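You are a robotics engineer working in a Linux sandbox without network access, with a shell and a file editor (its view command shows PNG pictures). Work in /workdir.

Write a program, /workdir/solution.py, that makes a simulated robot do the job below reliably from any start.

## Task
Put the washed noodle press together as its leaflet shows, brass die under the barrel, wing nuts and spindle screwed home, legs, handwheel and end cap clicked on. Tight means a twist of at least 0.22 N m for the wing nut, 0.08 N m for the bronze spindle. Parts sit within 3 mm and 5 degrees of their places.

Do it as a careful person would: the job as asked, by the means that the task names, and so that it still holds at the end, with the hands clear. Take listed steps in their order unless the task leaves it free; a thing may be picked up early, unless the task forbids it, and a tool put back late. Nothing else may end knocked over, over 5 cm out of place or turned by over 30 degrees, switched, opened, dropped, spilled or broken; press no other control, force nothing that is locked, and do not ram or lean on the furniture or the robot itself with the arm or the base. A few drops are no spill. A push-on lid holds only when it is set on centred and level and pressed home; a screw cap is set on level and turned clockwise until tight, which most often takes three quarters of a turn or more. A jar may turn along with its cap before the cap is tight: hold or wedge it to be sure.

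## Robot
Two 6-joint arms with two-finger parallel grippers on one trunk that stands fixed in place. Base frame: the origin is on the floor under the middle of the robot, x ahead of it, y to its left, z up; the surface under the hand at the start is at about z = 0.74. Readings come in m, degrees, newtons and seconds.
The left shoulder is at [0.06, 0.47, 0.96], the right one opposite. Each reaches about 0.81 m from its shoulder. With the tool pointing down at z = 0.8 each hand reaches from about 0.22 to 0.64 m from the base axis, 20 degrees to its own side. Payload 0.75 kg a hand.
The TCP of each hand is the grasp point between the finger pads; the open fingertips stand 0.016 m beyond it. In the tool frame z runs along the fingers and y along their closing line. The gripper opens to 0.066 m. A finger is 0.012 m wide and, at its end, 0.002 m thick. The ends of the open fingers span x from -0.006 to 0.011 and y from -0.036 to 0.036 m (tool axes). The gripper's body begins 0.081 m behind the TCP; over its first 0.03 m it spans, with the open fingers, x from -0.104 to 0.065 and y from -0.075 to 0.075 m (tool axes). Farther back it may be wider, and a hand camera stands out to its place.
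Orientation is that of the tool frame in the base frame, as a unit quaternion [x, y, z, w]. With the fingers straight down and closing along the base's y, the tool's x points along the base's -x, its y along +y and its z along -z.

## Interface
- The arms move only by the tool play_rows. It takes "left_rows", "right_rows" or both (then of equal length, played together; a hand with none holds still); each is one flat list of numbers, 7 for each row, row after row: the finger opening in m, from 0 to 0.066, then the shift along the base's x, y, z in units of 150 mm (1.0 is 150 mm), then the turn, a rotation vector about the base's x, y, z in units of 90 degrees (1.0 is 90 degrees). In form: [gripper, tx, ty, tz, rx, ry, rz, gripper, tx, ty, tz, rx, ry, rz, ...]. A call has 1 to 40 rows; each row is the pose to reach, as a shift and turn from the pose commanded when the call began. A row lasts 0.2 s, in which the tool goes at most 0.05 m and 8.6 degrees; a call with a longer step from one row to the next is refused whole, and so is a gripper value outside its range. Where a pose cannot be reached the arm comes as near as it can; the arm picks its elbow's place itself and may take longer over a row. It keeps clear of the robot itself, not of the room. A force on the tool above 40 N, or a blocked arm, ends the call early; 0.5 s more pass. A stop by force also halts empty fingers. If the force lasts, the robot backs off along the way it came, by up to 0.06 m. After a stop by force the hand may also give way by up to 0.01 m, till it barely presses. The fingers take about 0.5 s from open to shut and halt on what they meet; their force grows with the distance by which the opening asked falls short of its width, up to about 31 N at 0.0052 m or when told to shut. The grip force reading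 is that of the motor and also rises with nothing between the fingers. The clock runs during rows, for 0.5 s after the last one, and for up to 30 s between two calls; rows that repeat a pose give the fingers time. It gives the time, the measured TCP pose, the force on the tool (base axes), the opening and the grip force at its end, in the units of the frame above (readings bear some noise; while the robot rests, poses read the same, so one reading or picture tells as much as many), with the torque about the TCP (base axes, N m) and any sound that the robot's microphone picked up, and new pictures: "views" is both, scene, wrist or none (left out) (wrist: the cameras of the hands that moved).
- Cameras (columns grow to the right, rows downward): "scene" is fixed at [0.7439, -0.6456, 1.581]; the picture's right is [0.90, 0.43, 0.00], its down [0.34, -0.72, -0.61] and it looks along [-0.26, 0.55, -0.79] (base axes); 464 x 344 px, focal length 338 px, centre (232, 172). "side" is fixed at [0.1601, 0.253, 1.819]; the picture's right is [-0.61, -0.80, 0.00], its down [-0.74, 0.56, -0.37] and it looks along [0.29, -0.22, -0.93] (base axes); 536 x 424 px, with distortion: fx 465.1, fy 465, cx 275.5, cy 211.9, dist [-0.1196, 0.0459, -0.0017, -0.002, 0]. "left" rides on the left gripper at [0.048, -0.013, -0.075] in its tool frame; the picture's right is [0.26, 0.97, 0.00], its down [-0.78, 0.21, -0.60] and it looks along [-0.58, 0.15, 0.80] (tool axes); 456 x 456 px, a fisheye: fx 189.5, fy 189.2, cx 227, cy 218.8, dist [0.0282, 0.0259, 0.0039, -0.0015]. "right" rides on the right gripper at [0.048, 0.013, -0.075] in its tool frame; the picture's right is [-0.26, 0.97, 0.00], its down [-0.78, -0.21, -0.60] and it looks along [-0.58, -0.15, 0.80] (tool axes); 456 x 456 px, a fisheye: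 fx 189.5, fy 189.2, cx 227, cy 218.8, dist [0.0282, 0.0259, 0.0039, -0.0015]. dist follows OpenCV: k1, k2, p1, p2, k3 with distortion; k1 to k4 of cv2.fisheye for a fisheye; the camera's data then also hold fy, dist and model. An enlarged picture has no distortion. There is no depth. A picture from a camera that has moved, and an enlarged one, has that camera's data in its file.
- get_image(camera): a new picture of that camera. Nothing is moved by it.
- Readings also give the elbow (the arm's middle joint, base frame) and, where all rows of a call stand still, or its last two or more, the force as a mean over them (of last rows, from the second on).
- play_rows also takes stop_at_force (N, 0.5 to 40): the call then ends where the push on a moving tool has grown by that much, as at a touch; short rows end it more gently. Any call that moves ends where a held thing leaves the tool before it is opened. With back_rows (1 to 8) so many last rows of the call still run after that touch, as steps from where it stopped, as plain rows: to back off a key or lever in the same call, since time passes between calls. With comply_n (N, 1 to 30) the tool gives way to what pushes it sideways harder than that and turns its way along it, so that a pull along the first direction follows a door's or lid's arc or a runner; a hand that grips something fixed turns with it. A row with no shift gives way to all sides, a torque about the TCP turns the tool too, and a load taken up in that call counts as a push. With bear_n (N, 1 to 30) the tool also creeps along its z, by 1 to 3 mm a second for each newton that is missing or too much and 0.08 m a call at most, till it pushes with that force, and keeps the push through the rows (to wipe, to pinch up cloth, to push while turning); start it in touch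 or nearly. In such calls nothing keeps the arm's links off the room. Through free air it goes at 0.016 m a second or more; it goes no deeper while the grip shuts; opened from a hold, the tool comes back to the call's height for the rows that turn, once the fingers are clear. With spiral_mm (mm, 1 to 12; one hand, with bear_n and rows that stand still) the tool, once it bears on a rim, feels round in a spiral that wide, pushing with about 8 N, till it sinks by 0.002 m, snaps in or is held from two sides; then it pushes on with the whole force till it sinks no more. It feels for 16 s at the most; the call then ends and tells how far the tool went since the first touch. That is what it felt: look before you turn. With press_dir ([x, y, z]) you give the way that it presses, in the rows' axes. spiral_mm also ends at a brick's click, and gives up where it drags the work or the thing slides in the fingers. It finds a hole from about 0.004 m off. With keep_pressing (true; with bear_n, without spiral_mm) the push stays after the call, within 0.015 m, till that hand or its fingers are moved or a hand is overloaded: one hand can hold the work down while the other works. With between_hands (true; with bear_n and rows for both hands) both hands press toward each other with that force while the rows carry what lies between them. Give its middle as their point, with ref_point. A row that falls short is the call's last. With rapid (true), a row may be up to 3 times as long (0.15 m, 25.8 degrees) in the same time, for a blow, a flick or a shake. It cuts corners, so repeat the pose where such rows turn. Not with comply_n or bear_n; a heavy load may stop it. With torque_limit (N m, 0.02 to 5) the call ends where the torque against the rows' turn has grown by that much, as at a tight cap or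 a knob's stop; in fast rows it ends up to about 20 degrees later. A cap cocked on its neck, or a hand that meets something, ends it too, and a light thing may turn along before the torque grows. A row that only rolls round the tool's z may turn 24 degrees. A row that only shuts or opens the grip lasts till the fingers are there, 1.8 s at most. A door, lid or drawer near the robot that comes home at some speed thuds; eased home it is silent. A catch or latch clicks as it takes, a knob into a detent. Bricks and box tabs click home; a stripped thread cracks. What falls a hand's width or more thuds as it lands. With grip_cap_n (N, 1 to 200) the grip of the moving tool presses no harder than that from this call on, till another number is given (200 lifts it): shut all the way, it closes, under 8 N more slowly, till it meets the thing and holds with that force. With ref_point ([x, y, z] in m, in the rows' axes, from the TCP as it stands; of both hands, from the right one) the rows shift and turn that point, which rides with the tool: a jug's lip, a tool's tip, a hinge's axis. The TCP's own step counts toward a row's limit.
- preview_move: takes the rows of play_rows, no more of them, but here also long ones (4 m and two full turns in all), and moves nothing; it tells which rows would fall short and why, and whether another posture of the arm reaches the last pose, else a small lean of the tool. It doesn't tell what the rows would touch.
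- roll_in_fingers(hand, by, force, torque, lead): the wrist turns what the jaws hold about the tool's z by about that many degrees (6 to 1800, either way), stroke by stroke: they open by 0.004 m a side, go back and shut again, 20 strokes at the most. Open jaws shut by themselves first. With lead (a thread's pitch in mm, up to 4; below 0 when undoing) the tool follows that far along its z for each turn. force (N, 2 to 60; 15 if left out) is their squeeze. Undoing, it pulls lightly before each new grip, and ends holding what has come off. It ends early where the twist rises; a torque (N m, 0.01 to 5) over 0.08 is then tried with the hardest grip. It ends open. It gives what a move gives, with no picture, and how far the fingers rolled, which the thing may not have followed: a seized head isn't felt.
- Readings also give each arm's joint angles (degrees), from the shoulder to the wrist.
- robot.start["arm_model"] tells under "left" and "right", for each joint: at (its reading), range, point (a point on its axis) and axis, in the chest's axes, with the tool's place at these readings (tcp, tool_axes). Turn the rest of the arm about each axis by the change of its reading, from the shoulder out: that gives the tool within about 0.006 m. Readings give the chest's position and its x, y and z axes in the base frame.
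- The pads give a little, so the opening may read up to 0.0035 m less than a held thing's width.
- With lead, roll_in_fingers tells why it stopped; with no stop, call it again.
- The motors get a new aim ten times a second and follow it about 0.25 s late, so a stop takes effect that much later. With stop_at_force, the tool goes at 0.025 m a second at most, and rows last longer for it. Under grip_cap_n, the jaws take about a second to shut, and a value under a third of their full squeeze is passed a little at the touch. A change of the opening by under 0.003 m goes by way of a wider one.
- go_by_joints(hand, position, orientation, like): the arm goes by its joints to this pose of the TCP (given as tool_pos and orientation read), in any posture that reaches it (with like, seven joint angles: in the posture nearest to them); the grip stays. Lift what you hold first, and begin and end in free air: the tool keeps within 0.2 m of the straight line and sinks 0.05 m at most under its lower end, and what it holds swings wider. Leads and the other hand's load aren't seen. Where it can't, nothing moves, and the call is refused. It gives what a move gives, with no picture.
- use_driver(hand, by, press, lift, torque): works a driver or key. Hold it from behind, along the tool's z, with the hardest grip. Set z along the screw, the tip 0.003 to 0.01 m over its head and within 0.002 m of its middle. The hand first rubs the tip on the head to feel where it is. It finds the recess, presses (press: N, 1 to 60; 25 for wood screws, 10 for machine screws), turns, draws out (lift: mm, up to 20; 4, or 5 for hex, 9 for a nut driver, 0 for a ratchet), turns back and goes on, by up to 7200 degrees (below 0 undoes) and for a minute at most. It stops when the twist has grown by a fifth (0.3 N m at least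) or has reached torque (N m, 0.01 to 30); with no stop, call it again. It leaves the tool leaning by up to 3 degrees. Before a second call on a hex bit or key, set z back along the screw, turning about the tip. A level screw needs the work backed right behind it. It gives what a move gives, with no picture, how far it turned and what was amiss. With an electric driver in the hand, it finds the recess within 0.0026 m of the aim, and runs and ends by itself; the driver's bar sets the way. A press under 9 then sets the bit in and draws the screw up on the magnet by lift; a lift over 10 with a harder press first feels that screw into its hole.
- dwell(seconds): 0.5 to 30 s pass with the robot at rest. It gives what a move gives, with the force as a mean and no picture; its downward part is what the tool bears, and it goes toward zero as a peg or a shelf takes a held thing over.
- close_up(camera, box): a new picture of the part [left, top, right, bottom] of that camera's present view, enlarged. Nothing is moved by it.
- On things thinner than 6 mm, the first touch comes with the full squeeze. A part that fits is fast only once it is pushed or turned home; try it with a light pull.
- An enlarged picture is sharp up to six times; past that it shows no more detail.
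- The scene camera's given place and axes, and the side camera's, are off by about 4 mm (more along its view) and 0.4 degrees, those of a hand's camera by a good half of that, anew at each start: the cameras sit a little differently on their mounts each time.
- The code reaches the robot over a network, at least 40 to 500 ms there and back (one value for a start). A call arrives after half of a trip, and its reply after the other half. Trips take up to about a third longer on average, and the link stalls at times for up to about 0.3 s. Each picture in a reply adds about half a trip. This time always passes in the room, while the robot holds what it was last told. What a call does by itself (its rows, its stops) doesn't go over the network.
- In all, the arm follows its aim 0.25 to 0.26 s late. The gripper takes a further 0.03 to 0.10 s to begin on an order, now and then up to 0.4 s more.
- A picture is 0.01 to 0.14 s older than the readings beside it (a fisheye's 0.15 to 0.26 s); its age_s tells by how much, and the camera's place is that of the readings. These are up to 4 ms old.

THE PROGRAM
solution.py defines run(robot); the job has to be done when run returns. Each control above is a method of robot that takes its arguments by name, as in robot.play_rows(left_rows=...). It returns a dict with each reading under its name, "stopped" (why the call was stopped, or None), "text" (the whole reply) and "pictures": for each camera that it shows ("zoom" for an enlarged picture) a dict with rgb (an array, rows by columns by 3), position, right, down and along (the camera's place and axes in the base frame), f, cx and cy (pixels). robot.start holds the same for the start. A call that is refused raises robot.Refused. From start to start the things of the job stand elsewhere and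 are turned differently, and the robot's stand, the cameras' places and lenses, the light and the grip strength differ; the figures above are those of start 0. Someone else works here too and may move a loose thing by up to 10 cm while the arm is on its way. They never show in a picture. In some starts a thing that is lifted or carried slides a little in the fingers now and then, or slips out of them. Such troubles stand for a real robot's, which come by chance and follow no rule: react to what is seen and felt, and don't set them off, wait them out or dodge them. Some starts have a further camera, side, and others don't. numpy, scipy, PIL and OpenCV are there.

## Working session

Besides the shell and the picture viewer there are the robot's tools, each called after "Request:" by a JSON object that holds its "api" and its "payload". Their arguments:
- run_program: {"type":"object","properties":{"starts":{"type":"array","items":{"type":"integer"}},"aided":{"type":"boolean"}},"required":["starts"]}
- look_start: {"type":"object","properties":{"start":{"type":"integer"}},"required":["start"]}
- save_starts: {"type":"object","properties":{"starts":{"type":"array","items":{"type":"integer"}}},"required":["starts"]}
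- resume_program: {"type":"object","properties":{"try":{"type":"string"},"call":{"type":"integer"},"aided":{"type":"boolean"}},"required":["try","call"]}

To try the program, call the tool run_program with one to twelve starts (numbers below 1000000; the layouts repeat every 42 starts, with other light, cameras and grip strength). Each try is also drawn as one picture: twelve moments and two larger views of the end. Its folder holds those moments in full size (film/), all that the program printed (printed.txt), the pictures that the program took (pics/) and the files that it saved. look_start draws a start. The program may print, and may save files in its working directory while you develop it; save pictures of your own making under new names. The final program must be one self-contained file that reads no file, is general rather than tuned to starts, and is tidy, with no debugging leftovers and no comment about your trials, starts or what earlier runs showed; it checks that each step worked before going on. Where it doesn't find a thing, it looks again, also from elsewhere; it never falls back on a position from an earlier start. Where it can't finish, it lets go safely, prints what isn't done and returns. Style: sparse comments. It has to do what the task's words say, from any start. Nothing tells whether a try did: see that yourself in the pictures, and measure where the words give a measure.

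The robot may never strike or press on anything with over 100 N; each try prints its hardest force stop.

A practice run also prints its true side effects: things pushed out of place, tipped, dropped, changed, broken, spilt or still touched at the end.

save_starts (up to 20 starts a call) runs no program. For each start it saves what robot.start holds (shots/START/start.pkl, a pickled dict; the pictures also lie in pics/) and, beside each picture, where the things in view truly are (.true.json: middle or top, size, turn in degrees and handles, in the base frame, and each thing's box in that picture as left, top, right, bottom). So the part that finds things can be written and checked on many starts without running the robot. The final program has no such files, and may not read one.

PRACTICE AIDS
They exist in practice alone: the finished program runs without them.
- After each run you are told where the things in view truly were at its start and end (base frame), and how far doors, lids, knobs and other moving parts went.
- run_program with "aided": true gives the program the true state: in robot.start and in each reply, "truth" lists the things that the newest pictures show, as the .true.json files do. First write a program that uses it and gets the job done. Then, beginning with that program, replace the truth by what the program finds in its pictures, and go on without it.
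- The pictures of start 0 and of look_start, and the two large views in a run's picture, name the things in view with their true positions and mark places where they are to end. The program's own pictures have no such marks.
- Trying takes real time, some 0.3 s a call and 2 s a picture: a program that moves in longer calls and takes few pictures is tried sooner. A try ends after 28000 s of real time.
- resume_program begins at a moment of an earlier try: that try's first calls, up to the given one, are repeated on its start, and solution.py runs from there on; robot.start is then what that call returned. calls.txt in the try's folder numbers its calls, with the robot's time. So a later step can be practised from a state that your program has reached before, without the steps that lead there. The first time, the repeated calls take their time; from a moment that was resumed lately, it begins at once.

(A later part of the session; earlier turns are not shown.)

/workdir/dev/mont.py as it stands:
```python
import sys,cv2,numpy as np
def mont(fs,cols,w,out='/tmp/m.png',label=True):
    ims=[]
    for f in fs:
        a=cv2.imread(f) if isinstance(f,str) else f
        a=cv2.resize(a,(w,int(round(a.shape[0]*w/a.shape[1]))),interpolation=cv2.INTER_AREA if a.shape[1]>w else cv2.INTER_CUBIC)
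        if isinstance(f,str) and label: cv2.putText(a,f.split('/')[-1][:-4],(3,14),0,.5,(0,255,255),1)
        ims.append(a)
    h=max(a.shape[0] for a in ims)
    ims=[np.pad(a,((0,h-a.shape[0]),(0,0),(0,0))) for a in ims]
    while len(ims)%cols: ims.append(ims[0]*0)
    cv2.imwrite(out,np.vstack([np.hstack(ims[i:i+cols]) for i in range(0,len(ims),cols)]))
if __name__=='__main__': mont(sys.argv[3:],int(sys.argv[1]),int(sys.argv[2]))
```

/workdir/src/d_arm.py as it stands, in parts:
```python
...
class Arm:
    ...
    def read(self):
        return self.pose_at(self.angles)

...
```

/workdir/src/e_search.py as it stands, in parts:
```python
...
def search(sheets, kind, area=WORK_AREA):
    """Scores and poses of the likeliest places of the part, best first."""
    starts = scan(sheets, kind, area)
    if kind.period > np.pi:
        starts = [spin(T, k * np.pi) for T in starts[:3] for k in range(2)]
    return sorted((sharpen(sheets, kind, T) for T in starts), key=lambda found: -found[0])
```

```bash
cd /workdir; for d in runs/028_start* runs/034_start*; do python3 - $d <<'EOF'
import sys,re
L=open(sys.argv[1]+'/log.txt').read().split('\n'); on=False; out=''; first=True
for l in L:
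    m=re.search(r'=== STEP (\d+)',l)
    if m: on=m[1] in('12','13'); first=True; out+='\n   ' if on else ''
    if not on: continue
    w=l.split()
    if len(w)<3: continue
    if w[2]=='PLAN': out+=f' {w[5]} t{w[9]}'
    if w[2]=='lowered': out+=f' L{w[6]}'
    if w[2]=='seek': out+=' s'
    if w[2]=='seen': out+=f' SEEN{w[4]},{w[5]},{w[6]}]'
    if w[2]=='TROUBLE' and 'go in' in l: out+=' XX'
    if w[2]=='inspect': out+=f' insp{w[9]}'
    if w[2]=='watch' and first: out+=f' W{w[7]}'; first=False
    if w[2]=='>>' and 'heard' in l: out+=' '+l[l.index('heard'):][:40]
print(sys.argv[1][5:],out)
EOF
done; grep -n "nut" src/b_parts.py; grep -n '"table"\|table =' -A4 src/b_parts.py | head -20
```

```text
028_start0 
    right t55.00 L3.3 s L-1.0 SEEN[2.4,1.5,0.5] insp0.7 W7.3]
    right t35.00 L-1.0 L-1.1 SEEN[0.6,0.9,-0.5] insp-0.4 W8.4]
028_start13 
028_start15 
    left t25.00 L1.2 L1.2 SEEN[0.7,-0.5,1.3] insp1.0 W8.2]
    right t5.00 insp2.6 right t5.00 L0.4 left t15.00 L0.0 L-0.8 SEEN[1.5,-0.2,-4.1] insp0.6 W7.7]
028_start17 
    right t50.00 L5.3 s L0.7 SEEN[-2.3,-0.5,1.1] insp0.5 W7.9]
    right t30.00 L0.3 L0.4 SEEN[0.3,0.3,0.0] insp-0.7 W7.8]
028_start18 
    right t45.00 right t45.00 insp0.8 right t45.00 insp-0.0 right t45.00 insp-1.1 right t45.00 L4.2 s s s s L-0.2 SEEN[2.5,1.3,-0.1] insp1.2 W7.2]
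    right t30.00 insp-4.9 right t30.00 insp0.0 right t30.00 insp0.5 left t5.00 L14.2 s s s s L13.2 L8.2 SEEN[1.3,0.2,9.5] XX L3.7 s L1.2 SEEN[0.7,0.8,1.8] insp3.8 insp0.9 W7.2]
028_start2 
028_start5 
    right t55.00 L2.7 s L0.5 SEEN[2.0,1.0,0.8] insp0.9 W8.3]
    right t40.00 L0.1 L0.2 SEEN[1.1,-0.2,-0.3] insp0.1 W8.0]
028_start7 
034_start10 
    right t35.00 L0.1 L0.2 SEEN[0.9,-0.4,0.0] insp-0.6 W7.7]
    right t50.00 L0.0 L-0.0 SEEN[0.6,0.7,0.2] insp-0.1 W6.7]
034_start11 
    7.20 t[0.477 L19.6 L4.9 s L0.8 SEEN[0.6,1.6,0.7] insp-0.3
    9.76 t[0.587 L18.9 L13.6 L-0.7 SEEN[-0.3,0.8,-0.7] insp0.3
034_start13 
    left t35.00 L7.0 s s L3.6 SEEN[-2.4,0.4,3.9] XX L6.5 s s L3.4 SEEN[-2.3,0.4,3.8] XX
034_start14 
    right t10.00 L0.7 left t50.00 L0.7 L0.9 SEEN[0.2,-0.4,0.7] insp1.3 W7.8]
    right t50.00 L0.6 L0.7 SEEN[-0.5,0.7,0.5] insp0.8 W8.6]
034_start16 
    left t25.00 L1.0 L-0.4 SEEN[2.2,-1.2,-0.9] insp0.6 W8.1]
    right t0.00 L-0.5 left t15.00 L3.9 s s L1.5 SEEN[-1.1,0.3,3.1] XX L0.7 L0.7 SEEN[-0.3,0.1,0.3] insp-0.1 W6.8]
034_start18 
    right t45.00 L7.1 s s s s L7.2 L6.5 SEEN[2.3,1.8,6.9] XX L6.4 s s s L3.7 SEEN[-2.0,-1.6,3.5] XX
034_start2 
    right t40.00 L6.6 s s L4.1 SEEN[-1.4,-2.2,4.0] XX L6.4 s s L4.0 SEEN[-1.7,-2.5,4.2] XX
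034_start4 
    right t40.00 L0.4 L0.3 SEEN[0.7,0.4,0.3] insp0.7 W8.0]
    right t25.00 L4.3 s L0.1 SEEN[0.0,0.1,-0.2] insp-0.4 W6.9]
034_start6 
    right t50.00 L4.0 s s s s L4.0 SEEN[1.1,0.8,4.0] XX L3.9 s s s s L3.1 SEEN[0.0,-0.5,3.2] XX L0.1 left t50.00 L6.0 s s s s L5.4 L5.5 SEEN[0.5,-0.9,5.5] XX L5.4 s s L0.8 SEEN[-2.8,1.8,1.2] insp0.5 W7.7]
    right t35.00 L-0.2 L-0.3 SEEN[1.4,0.4,-0.6] insp1.2 W7.5]
034_start7 
    left t45.00 L6.8 s s s s L7.2 L7.1 SEEN[1.1,-0.5,7.3] XX L6.8 s s L4.6 L4.0 SEEN[-2.6,0.1,4.0] XX L3.5 left t45.00 L3.6 s L0.4 SEEN[0.2,-1.6,0.1] insp0.4 W7.2]
    right t35.00 L1.1 L1.1 SEEN[0.2,-0.2,1.1] insp0.3 W8.3]
034_start8 
    right t30.00 L2.3 left t35.00 L4.2 s L0.2 SEEN[1.1,-0.1,0.4] insp0.8 W7.7]
    right t35.00 L0.4 L0.3 SEEN[-0.1,-0.1,0.4] insp0.1 W8.6]
034_start9 
    right t45.00 L-0.2 L0.1 SEEN[0.7,0.9,-0.1] insp-0.1 W7.4]
    right t25.00 L0.6 L0.6 SEEN[-0.0,-0.3,0.3] insp-1.1 W7.6]
16:    nut = Shape().round(0, 10, 9, bore=4.55)
20:        nut.slab(3.2, 18.4, 5.5, 1.7, at=(s * 13.2, 0), spacing=1.1)
22:            nut.line((s * 18.6, a * 1.6, 4), (s * 18.6, a * 1.6, 17.5), 12).line((s * 7.8, a * 1.6, 11), (s * 7.8, a * 1.6, 17.5), 6)
37:        "nut": nut,
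15:    table = Shape().slab(0, 8, 95, 50, 8, [(x, y, 5.55) for x, y in PEGS] + [(0, 0, 17.9)]).round(8, 18, 25.15, bore=22.85)
16-    nut = Shape().round(0, 10, 9, bore=4.55)
17-    for s in (-1, 1):
18-        at = (s * POST_X, 0)
19-        table.round(8, 108, 6.45, at=at).round(108, 132.8, 3.95, at=at).round(132.8, 134, 3.95, 2.8, at=at, rims="t")
--
29:        "table": table,
30-        "seal": Shape().round(0.55, 4.45, 29.4, bore=26.05),
31-        "stand": Shape().round(0, 10, 28.7, rims="b").round(10, 12.8, 24.3, rims="t", flank=False),
32-        "die": Shape().round(1, 16.95, 22).round(0, 18, 19, rims="", flank=False),
33-        "barrel": Shape().round(0.8, 69.2, 29.15, bore=26.4),
--
126:    table = np.array(FINGER[::-1], float)
127-    return [np.interp(z, table[:, 0], table[:, k]) for k in (1, 2, 3)]
128-
129-
130-def finger_shape(side):
```

```bash
cd /workdir; ls runs/034_start13/dbg | awk -F_ '$1>=578 && $1<=608' | tr '\n' ' '; cat dev/s14.py | head -20; d=runs/034_start13/dbg; python3 dev/mont.py 3 520 $d/0582_measure0.jpg $d/0590_measure0.jpg $d/0608_measure0.jpg runs/034_start18/dbg/0469_measure0.jpg runs/034_start18/dbg/0483_measure0.jpg runs/034_start18/dbg/0504_measure0.jpg
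```

```text
0578_feel0.jpg 0578_measure0.jpg 0578_measure1.jpg 0582_feel0.jpg 0582_measure0.jpg 0582_measure1.jpg 0590_feel0.jpg 0590_measure0.jpg 0590_measure1.jpg 0596_feel0.jpg 0596_measure0.jpg 0596_measure1.jpg 0600_feel0.jpg 0600_measure0.jpg 0600_measure1.jpg 0608_feel0.jpg 0608_measure0.jpg 0608_measure1.jpg from lib import *
import json
def pic(run,n):
    calls=[int(l.split()[0]) for l in open(f'/workdir/runs/{run}/calls.txt') if 'close_up' in l or 'get_image' in l]
    fs=sorted([f for f in glob.glob(f'/workdir/runs/{run}/pics/*.json') if '/000_' not in f],key=lambda f:int(f.split('/')[-1].split('_')[0]))
    f=fs[calls.index(n)]; d=json.load(open(f)); d['rgb']=cv2.imread(f[:-4]+'png')[:,:,::-1]; return d
if __name__=='__main__':
    ims=[]
    for run,ns in(('028_start5',(1250,1255,1290)),('028_start15',(1076,1110)),('028_start17',(1196,))):
        for n in ns:
            a=pic(run,n)['rgb'][:,:,::-1]; a=(255*(a/255.)**.5).astype(np.uint8); h,w=a.shape[:2]
            ims.append(cv2.rotate(a[h//4:3*h//4+h//8,w//5:w*4//5],cv2.ROTATE_180))
    mont(ims,3,520)
```

View /tmp/m.png

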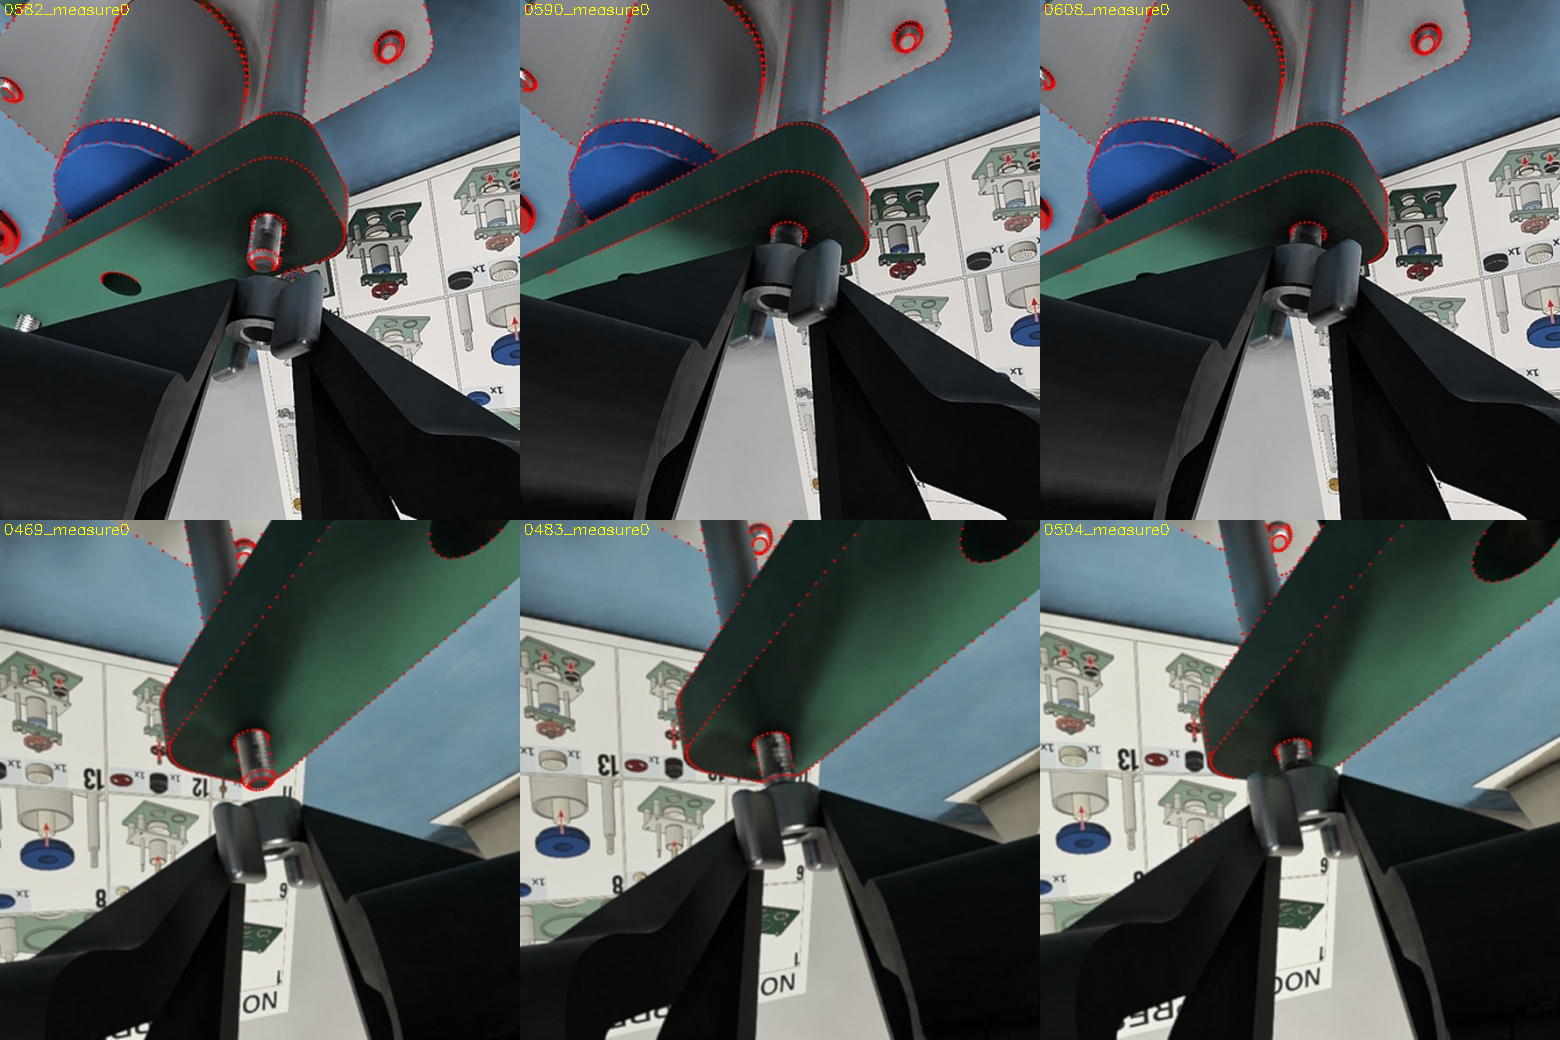

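```bash
cd /workdir; sed -n 1,34p src/b_parts.py; cat dev/s16.py; cat dev/s15.py | head -50; python3 - <<'EOF'
import sys; sys.path.insert(0,'dev')
import cv2,numpy as np
from mont import mont
ims=[]
for f in ['034_start13/dbg/0582_feel0.jpg','034_start13/dbg/0590_feel0.jpg','034_start18/dbg/0469_feel0.jpg','034_start18/dbg/0504_feel0.jpg','034_start2/dbg/0503_feel0.jpg','034_start2/dbg/0533_feel0.jpg']:
    a=cv2.imread('runs/'+f); a=(255*(a/255.)**.55).astype(np.uint8); h,w=a.shape[:2]
    r=(a[...,2]>200)&(a[...,1]<140); y,x=np.nonzero(r); cx,cy=int(np.median(x)),int(np.median(y)); s=w//5
    ims.append(cv2.rotate(a[max(cy-s,0):cy+s,max(cx-s,0):cx+s],cv2.ROTATE_180))
mont(ims,3,520)
EOF
```

```text
PEGS = [(80 * a, 36 * b) for a in (-1, 1) for b in (-1, 1)]
AXIS_Y, POST_X, RING_X, RING_Y = 30, 58, 40, -55


def make_shapes():
    base = Shape().slab(0, 16, 105, 85, rims="").slab(0.6, 15.9, 104.4, 84.4, 2, rims="b")
    for s in (-1, 1):
        base.line((-102, s * 84.4, 15.7), (102, s * 84.4, 15.7)).line((s * 104.4, -82, 15.7), (s * 104.4, 82, 15.7))
        base.round(16, 21, 26.45, bore=22.8, at=(s * RING_X, RING_Y))
    base.solids = base.solids[2:] + [(np.zeros(2), 0.001, 0.0156, np.array([0.1043, 0.0843]), True, np.zeros((0, 3)))]
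    base.round(16, 20.1, 37.75, bore=34.5, at=(0, AXIS_Y))
    for x, y in PEGS:
        base.round(16, 30.4, 4.95, at=(x, y + AXIS_Y)).round(30.4, 32, 4.95, 3.6, at=(x, y + AXIS_Y), rims="t")

    table = Shape().slab(0, 8, 95, 50, 8, [(x, y, 5.55) for x, y in PEGS] + [(0, 0, 17.9)]).round(8, 18, 25.15, bore=22.85)
    nut = Shape().round(0, 10, 9, bore=4.55)
    for s in (-1, 1):
        at = (s * POST_X, 0)
        table.round(8, 108, 6.45, at=at).round(108, 132.8, 3.95, at=at).round(132.8, 134, 3.95, 2.8, at=at, rims="t")
        nut.slab(3.2, 18.4, 5.5, 1.7, at=(s * 13.2, 0), spacing=1.1)
        for a in (-1, 1):
            nut.line((s * 18.6, a * 1.6, 4), (s * 18.6, a * 1.6, 17.5), 12).line((s * 7.8, a * 1.6, 11), (s * 7.8, a * 1.6, 17.5), 6)

    return {
        "base": base,
        "leg": Shape().round(0.3, 60.1, 10.97).round(60.1, 69.5, 4.95).round(69.5, 71.5, 4.95, 2.95, rims="t").arc(16.9, 10.97),
        "dish": Shape().round(0, 9, 32.5, 35.6, 30.5, rims="b", bores="").round(9, 18, 35.6, 38.8, 33.5, rims="", bores="")
        .round(18, 27.6, 38.8, 42, 36.6, rims="t", bores="").round(0, 3, 31, rims="", flank=False).arc(3.2, 30.3),
        "table": table,
        "seal": Shape().round(0.55, 4.45, 29.4, bore=26.05),
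        "stand": Shape().round(0, 10, 28.7, rims="b").round(10, 12.8, 24.3, rims="t", flank=False),
        "die": Shape().round(1, 16.95, 22).round(0, 18, 19, rims="", flank=False),
        "barrel": Shape().round(0.8, 69.2, 29.15, bore=26.4),
        "piston": Shape().round(1.2, 14.8, 25.45).round(14.8, 74.2, 8.95).round(74.2, 76, 7.5, rims="", flank=False),
from s15 import *
out=[]
def go(make,dims,free,name,step,extra=()):
    it=[]
    for n,s in [(name,step),*extra]: it+=shots(n,s)+shots(n,s,'inspect')
    it=[(v,T) for v,T in it if fit_body([v],KINDS[name].shape,T,spread_of(6,[2,2,0]),most=70).quality>.45]
    d,ims=fitdims(make,dims,free,it); out.extend(ims[-4:])
def cap(z0,zs,zt,rt,r): return Shape().round(z0,zs,r).round(zs,zt,r,rt,rims='t')
def die(z0,zs,r): return Shape().round(z0,zs,r).round(zs,18,19.,rims='',flank=False)
def leg(z0,z1,z2,z3,rp,rt,zg,r): return Shape().round(z0,z1,r).round(z1,z2,rp).round(z2,z3,rp,rt,rims='t').arc(zg,r)
d=dict(z0=0.3,z1=60,z2=69.3,z3=71,rp=4.95,rt=3.2,zg=17,r=10.9); go(leg,d,list(d),'leg',0,[('leg',1),('leg',2),('leg',3)])
def piston(z0,z1,z2,r,R): return Shape().round(z0,z1,R).round(z1,z2,r).round(z2,76,7.5,rims='',flank=False)
d=dict(z0=0.5,z1=14,z2=74.2,r=8.95,R=25.35); go(piston,d,list(d),'piston',9)
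def lid(z0,z1,z2,r0,b,r): return Shape().round(z1,z2,r,bore=b).round(z0,z1,r0,bore=b,rims='b',bores='b')
d=dict(z0=.3,z1=7,z2=16,r0=25.3,b=9.8,r=29.1); go(lid,d,list(d),'lid',10)
def barrel(z0,z1,b,r): return Shape().round(z0,z1,r,bore=b)
d=dict(z0=.4,z1=69.6,b=26.5,r=29.15); go(barrel,d,list(d),'barrel',8)
def wheel(z0,z1,b,zh,rh,bh,r): return Shape().round(z0,z1,r,bore=b).round(z0,zh,rh,bore=bh)
d=dict(z0=0,z1=10,b=32.7,zh=17,rh=13.9,bh=5.4,r=41.5); go(wheel,d,list(d),'handwheel',15)
def seal(z0,z1,b,r): return Shape().round(z0,z1,r,bore=b)
d=dict(z0=.4,z1=4.7,b=25.9,r=29.35); go(seal,d,list(d),'seal',6)
mont(out,8,240)
from s14 import *
def fitdims(make,dims,free,items,iters=6,sig=1.0):
    views=[v for v,_ in items]; Ts=[T.copy() for _,T in items]; known=[getattr(v,'known',0) for v in views]; dims=dict(dims); d0=dict(dims)
    for it in range(iters):
        s=make(**dims); q=[]
        for i,v in enumerate(views):
            S=spread_of(6,[2,2,0]) if not known[i] else spread_of(1,[1,1,0])
            Ts[i]=fit_body([v],s,Ts[i],S,most=70).pose if it==0 else fit_body([v],s,Ts[i],S*.1,rounds=2).pose
        nf=len(free); H=np.diag(np.r_[np.ones(nf)/sig**2,np.zeros(6*len(views))]); g=np.r_[[(d0[k]-dims[k])/sig**2 for k in free],np.zeros(6*len(views))]
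        for i,v in enumerate(views):
            eye=apply(inv(Ts[i]),v.eye); P0,D0=s.edges(eye); P=apply(Ts[i],P0); D=D0@Ts[i][:3,:3].T
            keep=v.inside(v.project(P))&~v.hidden(P,[(s,Ts[i],-.12*MM)])
            e=Edges(v,P[keep],D[keep]); wh,wo=e.search(7)
            width=max(.8,3.5-it*.6); w=wo*np.exp(-.5*(wh/width)**2); tot=w.sum(1); aim=(w*wh).sum(1)/(tot+1e-9); wt=tot/(tot+.15)
            q.append(round(float((wo*(abs(wh)<1.3)).max(1).mean()),2))
            J=np.zeros((keep.sum(),nf+6*len(views)))
            for j,k in enumerate(free):
                P1,_=make(**{**dims,k:dims[k]+1e-5}).edges(eye)
                if len(P1)!=len(P0): P1,_=make(**{**dims,k:dims[k]-1e-5}).edges(eye); P1=2*P0-P1
                J[:,j]=((((P1-P0)/1e-5)@Ts[i][:3,:3].T)[keep]*e.pull).sum(1)
            sl=slice(nf+6*i,nf+6*i+6); J[:,sl]=e.jacobian(Ts[i][:3,3])
            H+=(J.T*wt)@J; g+=J.T@(wt*aim)
            pr=1/np.r_[[.01]*3,[1*DEG]*2,1]**2 if not known[i] else 1/np.r_[.0001,.0001,.00005,.1*DEG,.1*DEG,1]**2
            H[sl,sl]+=np.diag(pr); dd=gap(Ts[i],items[i][1]); dd[5]=0; g[sl]+=pr*dd
        x=np.linalg.solve(H,g); sd=np.sqrt(np.diag(np.linalg.inv(H)))
        for j,k in enumerate(free): dims[k]+=x[j]
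        for i in range(len(views)): Ts[i]=nudged(Ts[i],x[nf+6*i:nf+6*i+6])
    print(make.__name__,{k:(round(float(dims[k]),2),round(float(sd[j]),2)) for j,k in enumerate(free)},round(np.mean(q),2),len(q),sum(known))
    s=make(**dims); ims=[]
    for v,Ti in zip(views,Ts):
        im=draw(v,[(s,Ti)],2); uv=v.project(v.visible_edges(s,Ti)[0])*2; c=(uv.min(0)+uv.max(0))/2; h=int((uv.max(0)-uv.min(0)).max()/2+15)
        ims.append(cv2.getRectSubPix(im,(2*h,2*h),tuple(float(a) for a in c)))
    return dims,ims
def shots(name,step,what='sight',runs=('028_start0','028_start5','028_start15','028_start17')):
    out=[]
    for run in runs:
        if not os.path.exists(f'/workdir/runs/{run}/state_{step+1}.pkl'): continue
        job,_,c0,_=load_state(f'/workdir/runs/{run}/state_{step}.pkl'); after,_,c1,_=load_state(f'/workdir/runs/{run}/state_{step+1}.pkl')
        L=[l.split() for l in open(f'/workdir/runs/{run}/log.txt') if l[0].isdigit() and c0<=int(l.split()[0])<=c1]
        hand=[w for w in L if w[2]=='PLAN'][0]; hand='left' if 'left' in hand else 'right'; arm=[a for a in after.arms if a.hand==hand][0]
        ns=[int(w[0]) for w in L if w[2]==what and int(w[0])>c0]; ns=ns[:2] if what=='sight' else [ns[-1]-1]
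        for n in ns:
            v=View(pic(run,n)); g=View(arm.eye); nominal=None
            plan=[w for w in L if w[2]=='PLAN'][0]; src=np.array([float(plan[-4][1:]),float(plan[-3][:-1])])
            th=min(job.loose(name),key=lambda t:norm(t.pose[:2,3]-src)) if what=='sight' else after.scene.named(name)[-1]; T=th.pose
            st=json.load(open(f'/workdir/runs/{run}/pics/000_{hand}.json'))
            # the camera's place on the tool as given
            m=frame([.048,-.013 if hand=='left' else .013,-.075],np.array([[.26,.97,0],[-.78,.21,-.6],[-.58,.15,.8]] if hand=='left' else [[-.26,.97,0],[-.78,-.21,-.6],[-.58,-.15,.8]]).T); m[:3,:3]=Rotation.from_matrix(m[:3,:3]).as_matrix()
            tool=arm.true_of(v.given@inv(m)); v.pose=tool@arm.mount
            if what=='inspect':
```

View /tmp/m.png

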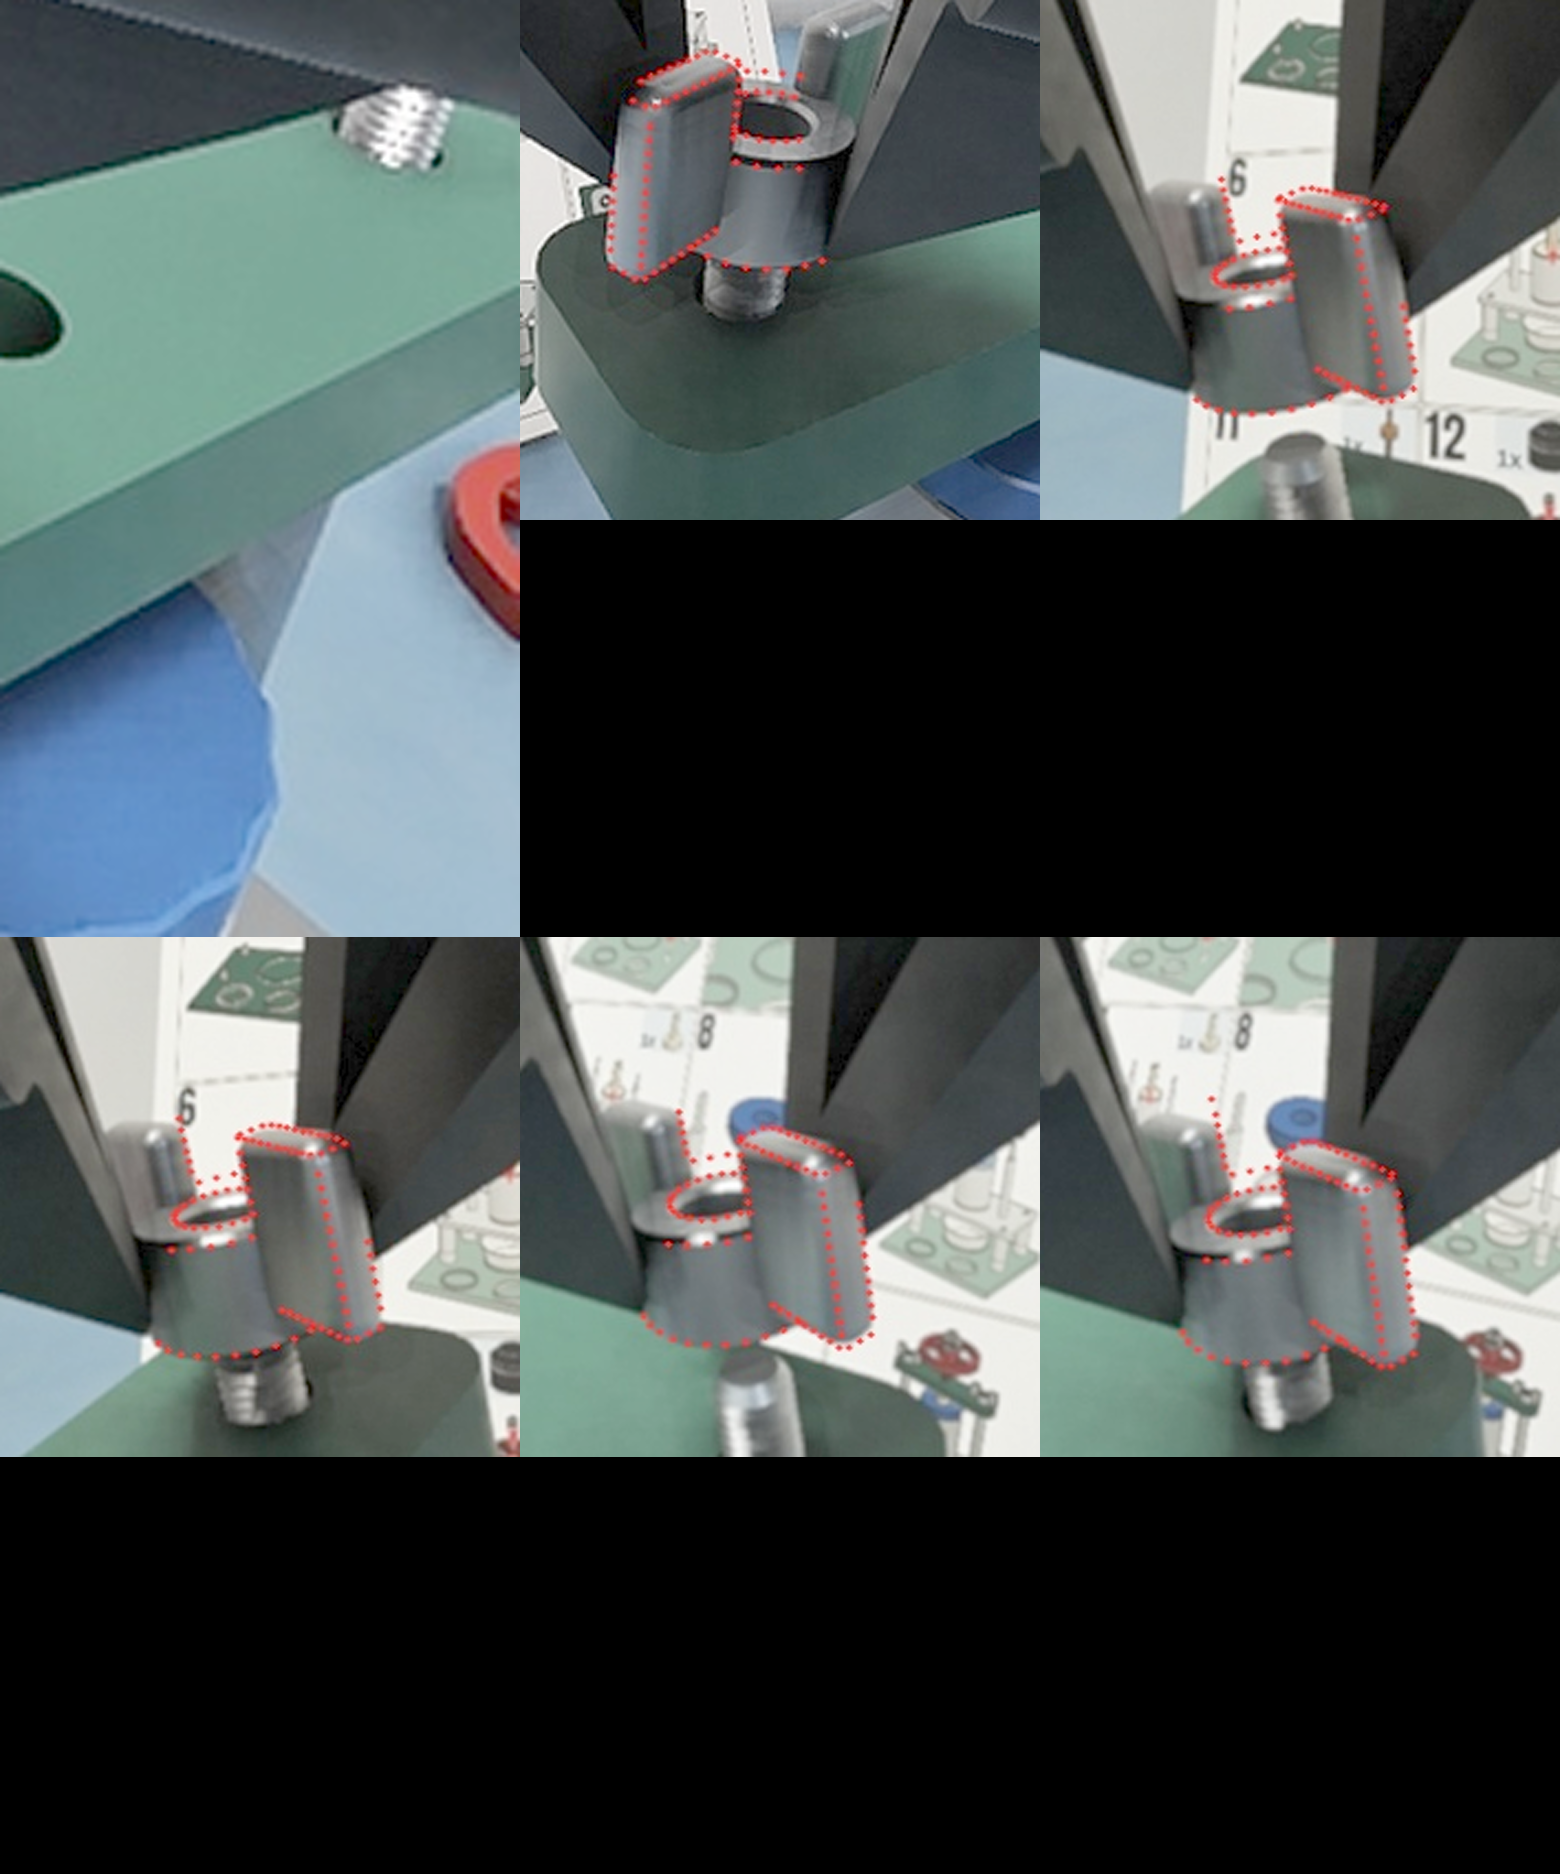

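```bash
cd /workdir; sed -n '/^class Shape/,$p' src/a_geom.py; sed -n '/^class Edges/,$p' src/c_vision.py
```

```text
class Shape:
    """A part made of upright rounds and slabs (given in mm): its edges, outlines and solid volume."""

    def __init__(self):
        self.points, self.tangents = np.zeros((0, 3)), np.zeros((0, 3))
        self.flanks = np.zeros((0, 5))
        self.solids = []
        self.low, self.high = np.full(3, 1.0), np.full(3, -1.0)

    def _add(self, P, T):
        self.points = np.vstack([self.points, P * MM])
        self.tangents = np.vstack([self.tangents, T])

    def _solid(self, at, z0, z1, half, boxy, holes):
        at, half = np.array(at) * MM, np.array(half) * MM
        self.solids.append((at, z0 * MM, z1 * MM, half, boxy, np.array(holes, float).reshape(-1, 3) * MM))
        self.low = np.minimum(self.low, [*(at - half), z0 * MM])
        self.high = np.maximum(self.high, [*(at + half), z1 * MM])

    def arc(self, z, r, at=(0, 0), start=0.0, sweep=2 * np.pi, count=None):
        count = count or max(4, int(sweep / np.pi * (8 + 0.9 * r)))
        a = start + sweep * (np.arange(count) + 0.5) / count
        c, s = np.cos(a), np.sin(a)
        self._add(np.c_[at[0] + r * c, at[1] + r * s, 0 * a + z], np.c_[-s, c, 0 * a])
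        return self

    def line(self, a, b, count=None):
        a, b = np.array(a, float), np.array(b, float)
        count = count or max(3, int(norm(b - a) / 5))
        self._add(a + np.outer((np.arange(count) + 0.5) / count, b - a), np.tile(unit(b - a), (count, 1)))
        return self

    def round(self, z0, z1, r0, r1=None, bore=0.0, at=(0, 0), rims="bt", bores="bt", flank=True):
        r1 = r0 if r1 is None else r1
        for key, z, r in (("b", z0, r0), ("t", z1, r1)):
            if key in rims:
                self.arc(z, r, at)
            if bore and key in bores:
                self.arc(z, bore, at)
        if flank:
            count = 1 + int(np.sqrt(z1 - z0) * 2)
            u = (np.arange(count) + 0.5) / count
            rows = np.c_[0 * u + at[0], 0 * u + at[1], z0 + u * (z1 - z0), r0 + u * (r1 - r0)] * MM
            self.flanks = np.vstack([self.flanks, np.c_[rows, 0 * u + (r1 - r0) / (z1 - z0)]])
        self._solid(at, z0, z1, [min(r0, r1)] * 2, False, [(*at, bore)] if bore else [])
        return self

    def slab(self, z0, z1, hx, hy, corner=0.0, holes=(), at=(0, 0), rims="bt", spacing=5):
        corners = [(at[0] + sx * (hx - corner), at[1] + sy * (hy - corner)) for sx, sy in ((1, 1), (-1, 1), (-1, -1), (1, -1))]
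        for key, z in (("b", z0), ("t", z1)):
            if key not in rims:
                continue
            for k, (x, y) in enumerate(corners):
                (u, v), out = corners[k - 1], corner * np.array([np.cos(k * np.pi / 2), np.sin(k * np.pi / 2), 0])
                self.line(out + (u, v, z), out + (x, y, z), max(3, int(np.hypot(x - u, y - v) / spacing)))
                if corner > 3:
                    self.arc(z, corner, (x, y), k * np.pi / 2, np.pi / 2, int(2 + 2.5 * corner / spacing))
            for x, y, r in holes:
                self.arc(z, r, (x, y))
        if corner > 10:
            for xy in corners:
                self.round(z0, z1, corner, at=xy, rims="")
                self.solids[-1] = self.solids[-1][:-1] + (np.array(holes) * MM,)
            self._solid(at, z0, z1, (hx, hy - corner), True, holes)
            hx -= corner
        self._solid(at, z0, z1, (hx, hy), True, holes)
        return self

    @property
    def middle(self):
        return (self.low + self.high) / 2

    @property
    def radius(self):
        return norm(self.high - self.low) / 2

    def hull(self):
        """Points spread over the surface."""
        P = np.vstack([self.edges(eye)[0] for eye in ([1, 0, 0], [0, 1, 0])])
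        return P[np.unique(np.rint(P / 0.007), axis=0, return_index=True)[1]]

    def edges(self, eye):
        """Points and tangents of all edges and outlines for a viewer at eye."""
        x, y, z, r, slope = self.flanks.T
        dx, dy = eye[0] - x, eye[1] - y
        half = np.arccos(np.clip((r + slope * (eye[2] - z)) / (np.hypot(dx, dy) + 1e-9), -1, 1))
        P, T = [self.points], [self.tangents]
        for side in (-1, 1):
            a = np.arctan2(dy, dx) + side * half
            P.append(np.c_[x + r * np.cos(a), y + r * np.sin(a), z])
            T.append(unit(np.c_[slope * np.cos(a), slope * np.sin(a), 0 * a + 1]))
        return np.vstack(P), np.vstack(T)

    def hides(self, P, eye, grow):
        """Which points the shape, grown by that much, hides from eye."""
        hidden = np.zeros(len(P), bool)
        D = eye - P
        D = np.where(np.abs(D) < 1e-9, 1e-9, D)
        flat_sq = D[:, 0] ** 2 + D[:, 1] ** 2

        def through_circle(x, y, r):
            ox, oy = P[:, 0] - x, P[:, 1] - y
            b = (ox * D[:, 0] + oy * D[:, 1]) / flat_sq
            disc = b * b - (ox * ox + oy * oy - r * r) / flat_sq
            root = np.where(disc > 0, np.sqrt(np.abs(disc)), -9.0)
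            return -b - root, -b + root

        def through_band(axis, lo, hi):
            a, b = (lo - P[:, axis]) / D[:, axis], (hi - P[:, axis]) / D[:, axis]
            return np.minimum(a, b), np.maximum(a, b)

        for at, z0, z1, half, boxy, holes in self.solids:
            spans = [through_band(2, z0 - grow, z1 + grow)]
            if boxy:
                spans += [through_band(k, at[k] - half[k] - grow, at[k] + half[k] + grow) for k in (0, 1)]
            else:
                spans.append(through_circle(*at, half[0] + grow))
            enter = np.maximum(np.max([s[0] for s in spans], 0), 0)
            leave = np.minimum(np.min([s[1] for s in spans], 0), 1)
            hit = leave > enter
            if hit.any():
                for x, y, r in holes:
                    a, b = through_circle(x, y, r - grow)
                    hit &= ~((a <= enter) & (b >= leave))
                hidden |= hit
        return hidden

    def distance(self, P):
        """Distance of points from the solid volume, below zero inside."""
        best = np.full(len(P), 1.0)
        for at, z0, z1, half, boxy, holes in self.solids:
            d = P[:, :2] - at
            if boxy:
                d = np.abs(d) - half
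                side = np.hypot(*np.maximum(d, 0).T) + np.minimum(d.max(1), 0)
            else:
                side = np.hypot(*d.T) - half[0]
            for x, y, r in holes:
                side = np.maximum(side, r - np.hypot(P[:, 0] - x, P[:, 1] - y))
            tall = np.maximum(z0 - P[:, 2], P[:, 2] - z1)
            outside = np.hypot(np.maximum(side, 0), np.maximum(tall, 0))
            best = np.minimum(best, outside + np.minimum(np.maximum(side, tall), 0))
        return best


class Edges:
    """Model edge points of one view, with the picture's edges found along their normals."""

    PEAKS = 6

    def __init__(self, view, P, D):
        self.view, self.P = view, P
        self.uv = view.project(P)
        jac = np.stack([view.project(P + e * 1e-5) - self.uv for e in np.eye(3)], -1) / 1e-5
        self.tangent = unit(np.einsum("nij,nj->ni", jac, D))
        self.normal = self.tangent[:, ::-1] * [1, -1]
        self.pull = np.einsum("ni,nij->nj", self.normal, jac)

    def jacobian(self, pivot):
        return np.c_[self.pull, np.cross(self.P - pivot, self.pull)]

    def search(self, reach):
        steps = np.arange(-reach - 1, reach + 2.0)
        line = self.uv[:, None] + steps[None, :, None] * self.normal[:, None]
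        g = sum(self.view.strength(line + k * self.tangent[:, None], self.normal) for k in (-1.5, 0, 1.5)) / 3
        a, b, c = g[:, :-2], g[:, 1:-1], g[:, 2:]
        peak = (b >= a) & (b > c) & self.view.inside(line[:, 1:-1], 1)
        worth = np.where(peak, b * b / (b * b + 2.0 ** 2) * (0.6 + 0.4 * b / (b + 10)), 0)
        where = steps[1:-1] + 0.5 * (a - c) / np.minimum(a - 2 * b + c, -1e-6) * peak
        order = np.argsort(-worth, 1)[:, :self.PEAKS + reach // 4]
        return np.take_along_axis(where, order, 1), np.take_along_axis(worth, order, 1)


def solve_edges(J, where, worth, start, reach, rng):
    """The change x, in units of its prior's spread, that lays the model edges (moving by J x) on found ones."""
    size = J.shape[1]
    per_point = min(1.0, 120 / len(J))

    def merit(x, width):
        miss = (where - (J @ x)[:, None]) / width
        return (worth * np.exp(-0.5 * miss * miss)).max(1).sum() * per_point - 0.25 * np.sum((x + start) ** 2)

    def settle(x, widths):
        for width in widths:
            w = worth * np.exp(-0.5 * ((where - (J @ x)[:, None]) / width) ** 2)
            total = w.sum(1)
            aim = (w * where).sum(1) / (total + 1e-9)
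            weight = total / (total + 0.15) * worth.max(1) * per_point / max(width, 1.0) ** 2
            H = (J.T * weight) @ J + np.eye(size)
            x = np.linalg.solve(H, J.T @ (weight * aim) - start)
        return x, H

    seeds = [np.zeros(size)]
    if reach > 6:
        cells = np.arange(-reach - 2, reach + 3)
        rows = np.arange(len(J))[::max(1, len(J) // 200)]
        cloud = rng.normal(size=(1200, size)) * rng.uniform(0.2, 1.4, (1200, 1)) - start
        for width in np.geomspace(reach / 6, 1.3, 4):
            table = (worth[rows, None] * np.exp(-0.5 * ((where[rows, None] - cells[:, None]) / width) ** 2)).max(2)
            table = (table - 0.7 * table.mean(1, keepdims=True)).astype(np.float32)
            index = np.clip(np.rint(cloud @ J[rows].T).astype(int) + reach + 2, 0, len(cells) - 1)
            score = table[np.arange(len(rows)), index].mean(1) * 120 - 0.25 * ((cloud + start) ** 2).sum(1)
            best = cloud[np.argsort(-score)[:24]]
            step = np.linalg.cholesky(np.linalg.inv(J[rows].T @ J[rows] / len(rows) / width ** 2 + 4 * np.eye(size)))
            jitter = rng.normal(size=(600, size)) @ step.T * rng.uniform(0.1, 0.9, (600, 1))
            cloud = np.vstack([best, np.repeat(best, 25, 0) + jitter])
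        seeds += list(best[:12:3])
    tries = [settle(x, (2.0, 1.5, 1.2, 1.0, 0.8, 0.8)) for x in seeds]
    x, H = max(tries, key=lambda t: merit(t[0], 0.9))
    miss = np.abs(where - (J @ x)[:, None])
    return x, H, float((worth * (miss < 1.3)).max(1).mean())


class Fit:
    """A fitted pose, its covariance as shift and turn about pivot, and how well the edges agreed."""

    def __init__(self, pose, cov=None, pivot=None, quality=0.0, count=0):
        self.pose, self.cov, self.pivot, self.quality, self.count = pose, cov, pivot, quality, count


def fit_pose(T, spread, pivot, edges_at, sign, rounds=3, most=40):
    """Refines T within spread (6 x n) about pivot; edges_at(T) gives the Edges that move with it, or against it."""
    rng = np.random.default_rng(1)
    x, fit = np.zeros(spread.shape[1]), Fit(T)
    for k in range(rounds):
        groups = [e for e in edges_at(fit.pose) if len(e.P)]
        if sum(len(e.P) for e in groups) < 12:
            return Fit(T)
        J = sign * np.vstack([e.jacobian(pivot + spread[:3] @ x) for e in groups]) @ spread
        reach = int(np.clip(2.5 * np.percentile(np.linalg.norm(J, axis=1), 80), 4, most))
        reach = min(reach, (most, 9, 4)[min(k, 2)])
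        found = [e.search(reach) for e in groups]
        step, H, quality = solve_edges(J, np.vstack([f[0] for f in found]), np.vstack([f[1] for f in found]), x, reach, rng)
        x = x + step
        fit = Fit(nudged(T, spread @ x, pivot), spread @ np.linalg.inv(H) @ spread.T, pivot, quality, len(J))
    return fit


def thinned(P, D, most):
    keep = np.linspace(0, len(P) - 1, most).astype(int) if len(P) > most else slice(None)
    return P[keep], D[keep]


def fit_body(views, shape, T, spread, others=(), **options):
    def edges_at(pose):
        return [Edges(v, *evenly(v, *v.visible_edges(shape, pose, others), 260)) for v in views]

    return fit_pose(T, spread, apply(T, shape.middle), edges_at, 1, **options)


def spread_of(shift, turn):
    """Columns of independent errors: shift in mm and turn in degrees, each one number or three."""
    S = np.diag(np.r_[np.broadcast_to(shift, 3) * MM, np.broadcast_to(turn, 3) * DEG])
    return S[:, np.diag(S) > 0]


def fit_camera(views, bodies, T, spread, extra=(), **options):
    """Refines the pose T that the views' cameras ride on, from the edges of known (shape, pose) bodies."""
    mounts = [inv(T) @ v.pose for v in views]
    riders = [[(s, inv(T) @ pose, grow) for s, pose, grow in v.blockers] for v in views]

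    def carry(pose):
        for v, mount, rider in zip(views, mounts, riders):
            v.pose, v.blockers = pose @ mount, [(s, pose @ local, grow) for s, local, grow in rider]

    def edges_at(pose):
        carry(pose)
        groups = []
        for v in views:
            seen = [v.visible_edges(s, at, [(o, p, -0.12 * MM) for o, p in bodies if p is not at] + list(extra)) for s, at in bodies]
            groups.append(Edges(v, *evenly(v, np.vstack([p for p, _ in seen]), np.vstack([d for _, d in seen]), 500)))
        return groups

    fit = fit_pose(T, spread, T[:3, 3], edges_at, -1, **options)
    carry(fit.pose)
    return fit


def evenly(view, P, D, most):
    """Edge points thinned so that none crowd in the picture."""
    if len(P):
        cell = np.floor(view.project(P) / 4).astype(int)
        keep = np.sort(np.unique(cell[:, 0] * 4096 + cell[:, 1], return_index=True)[1])
        P, D = P[keep], D[keep]
    return thinned(P, D, most)
```

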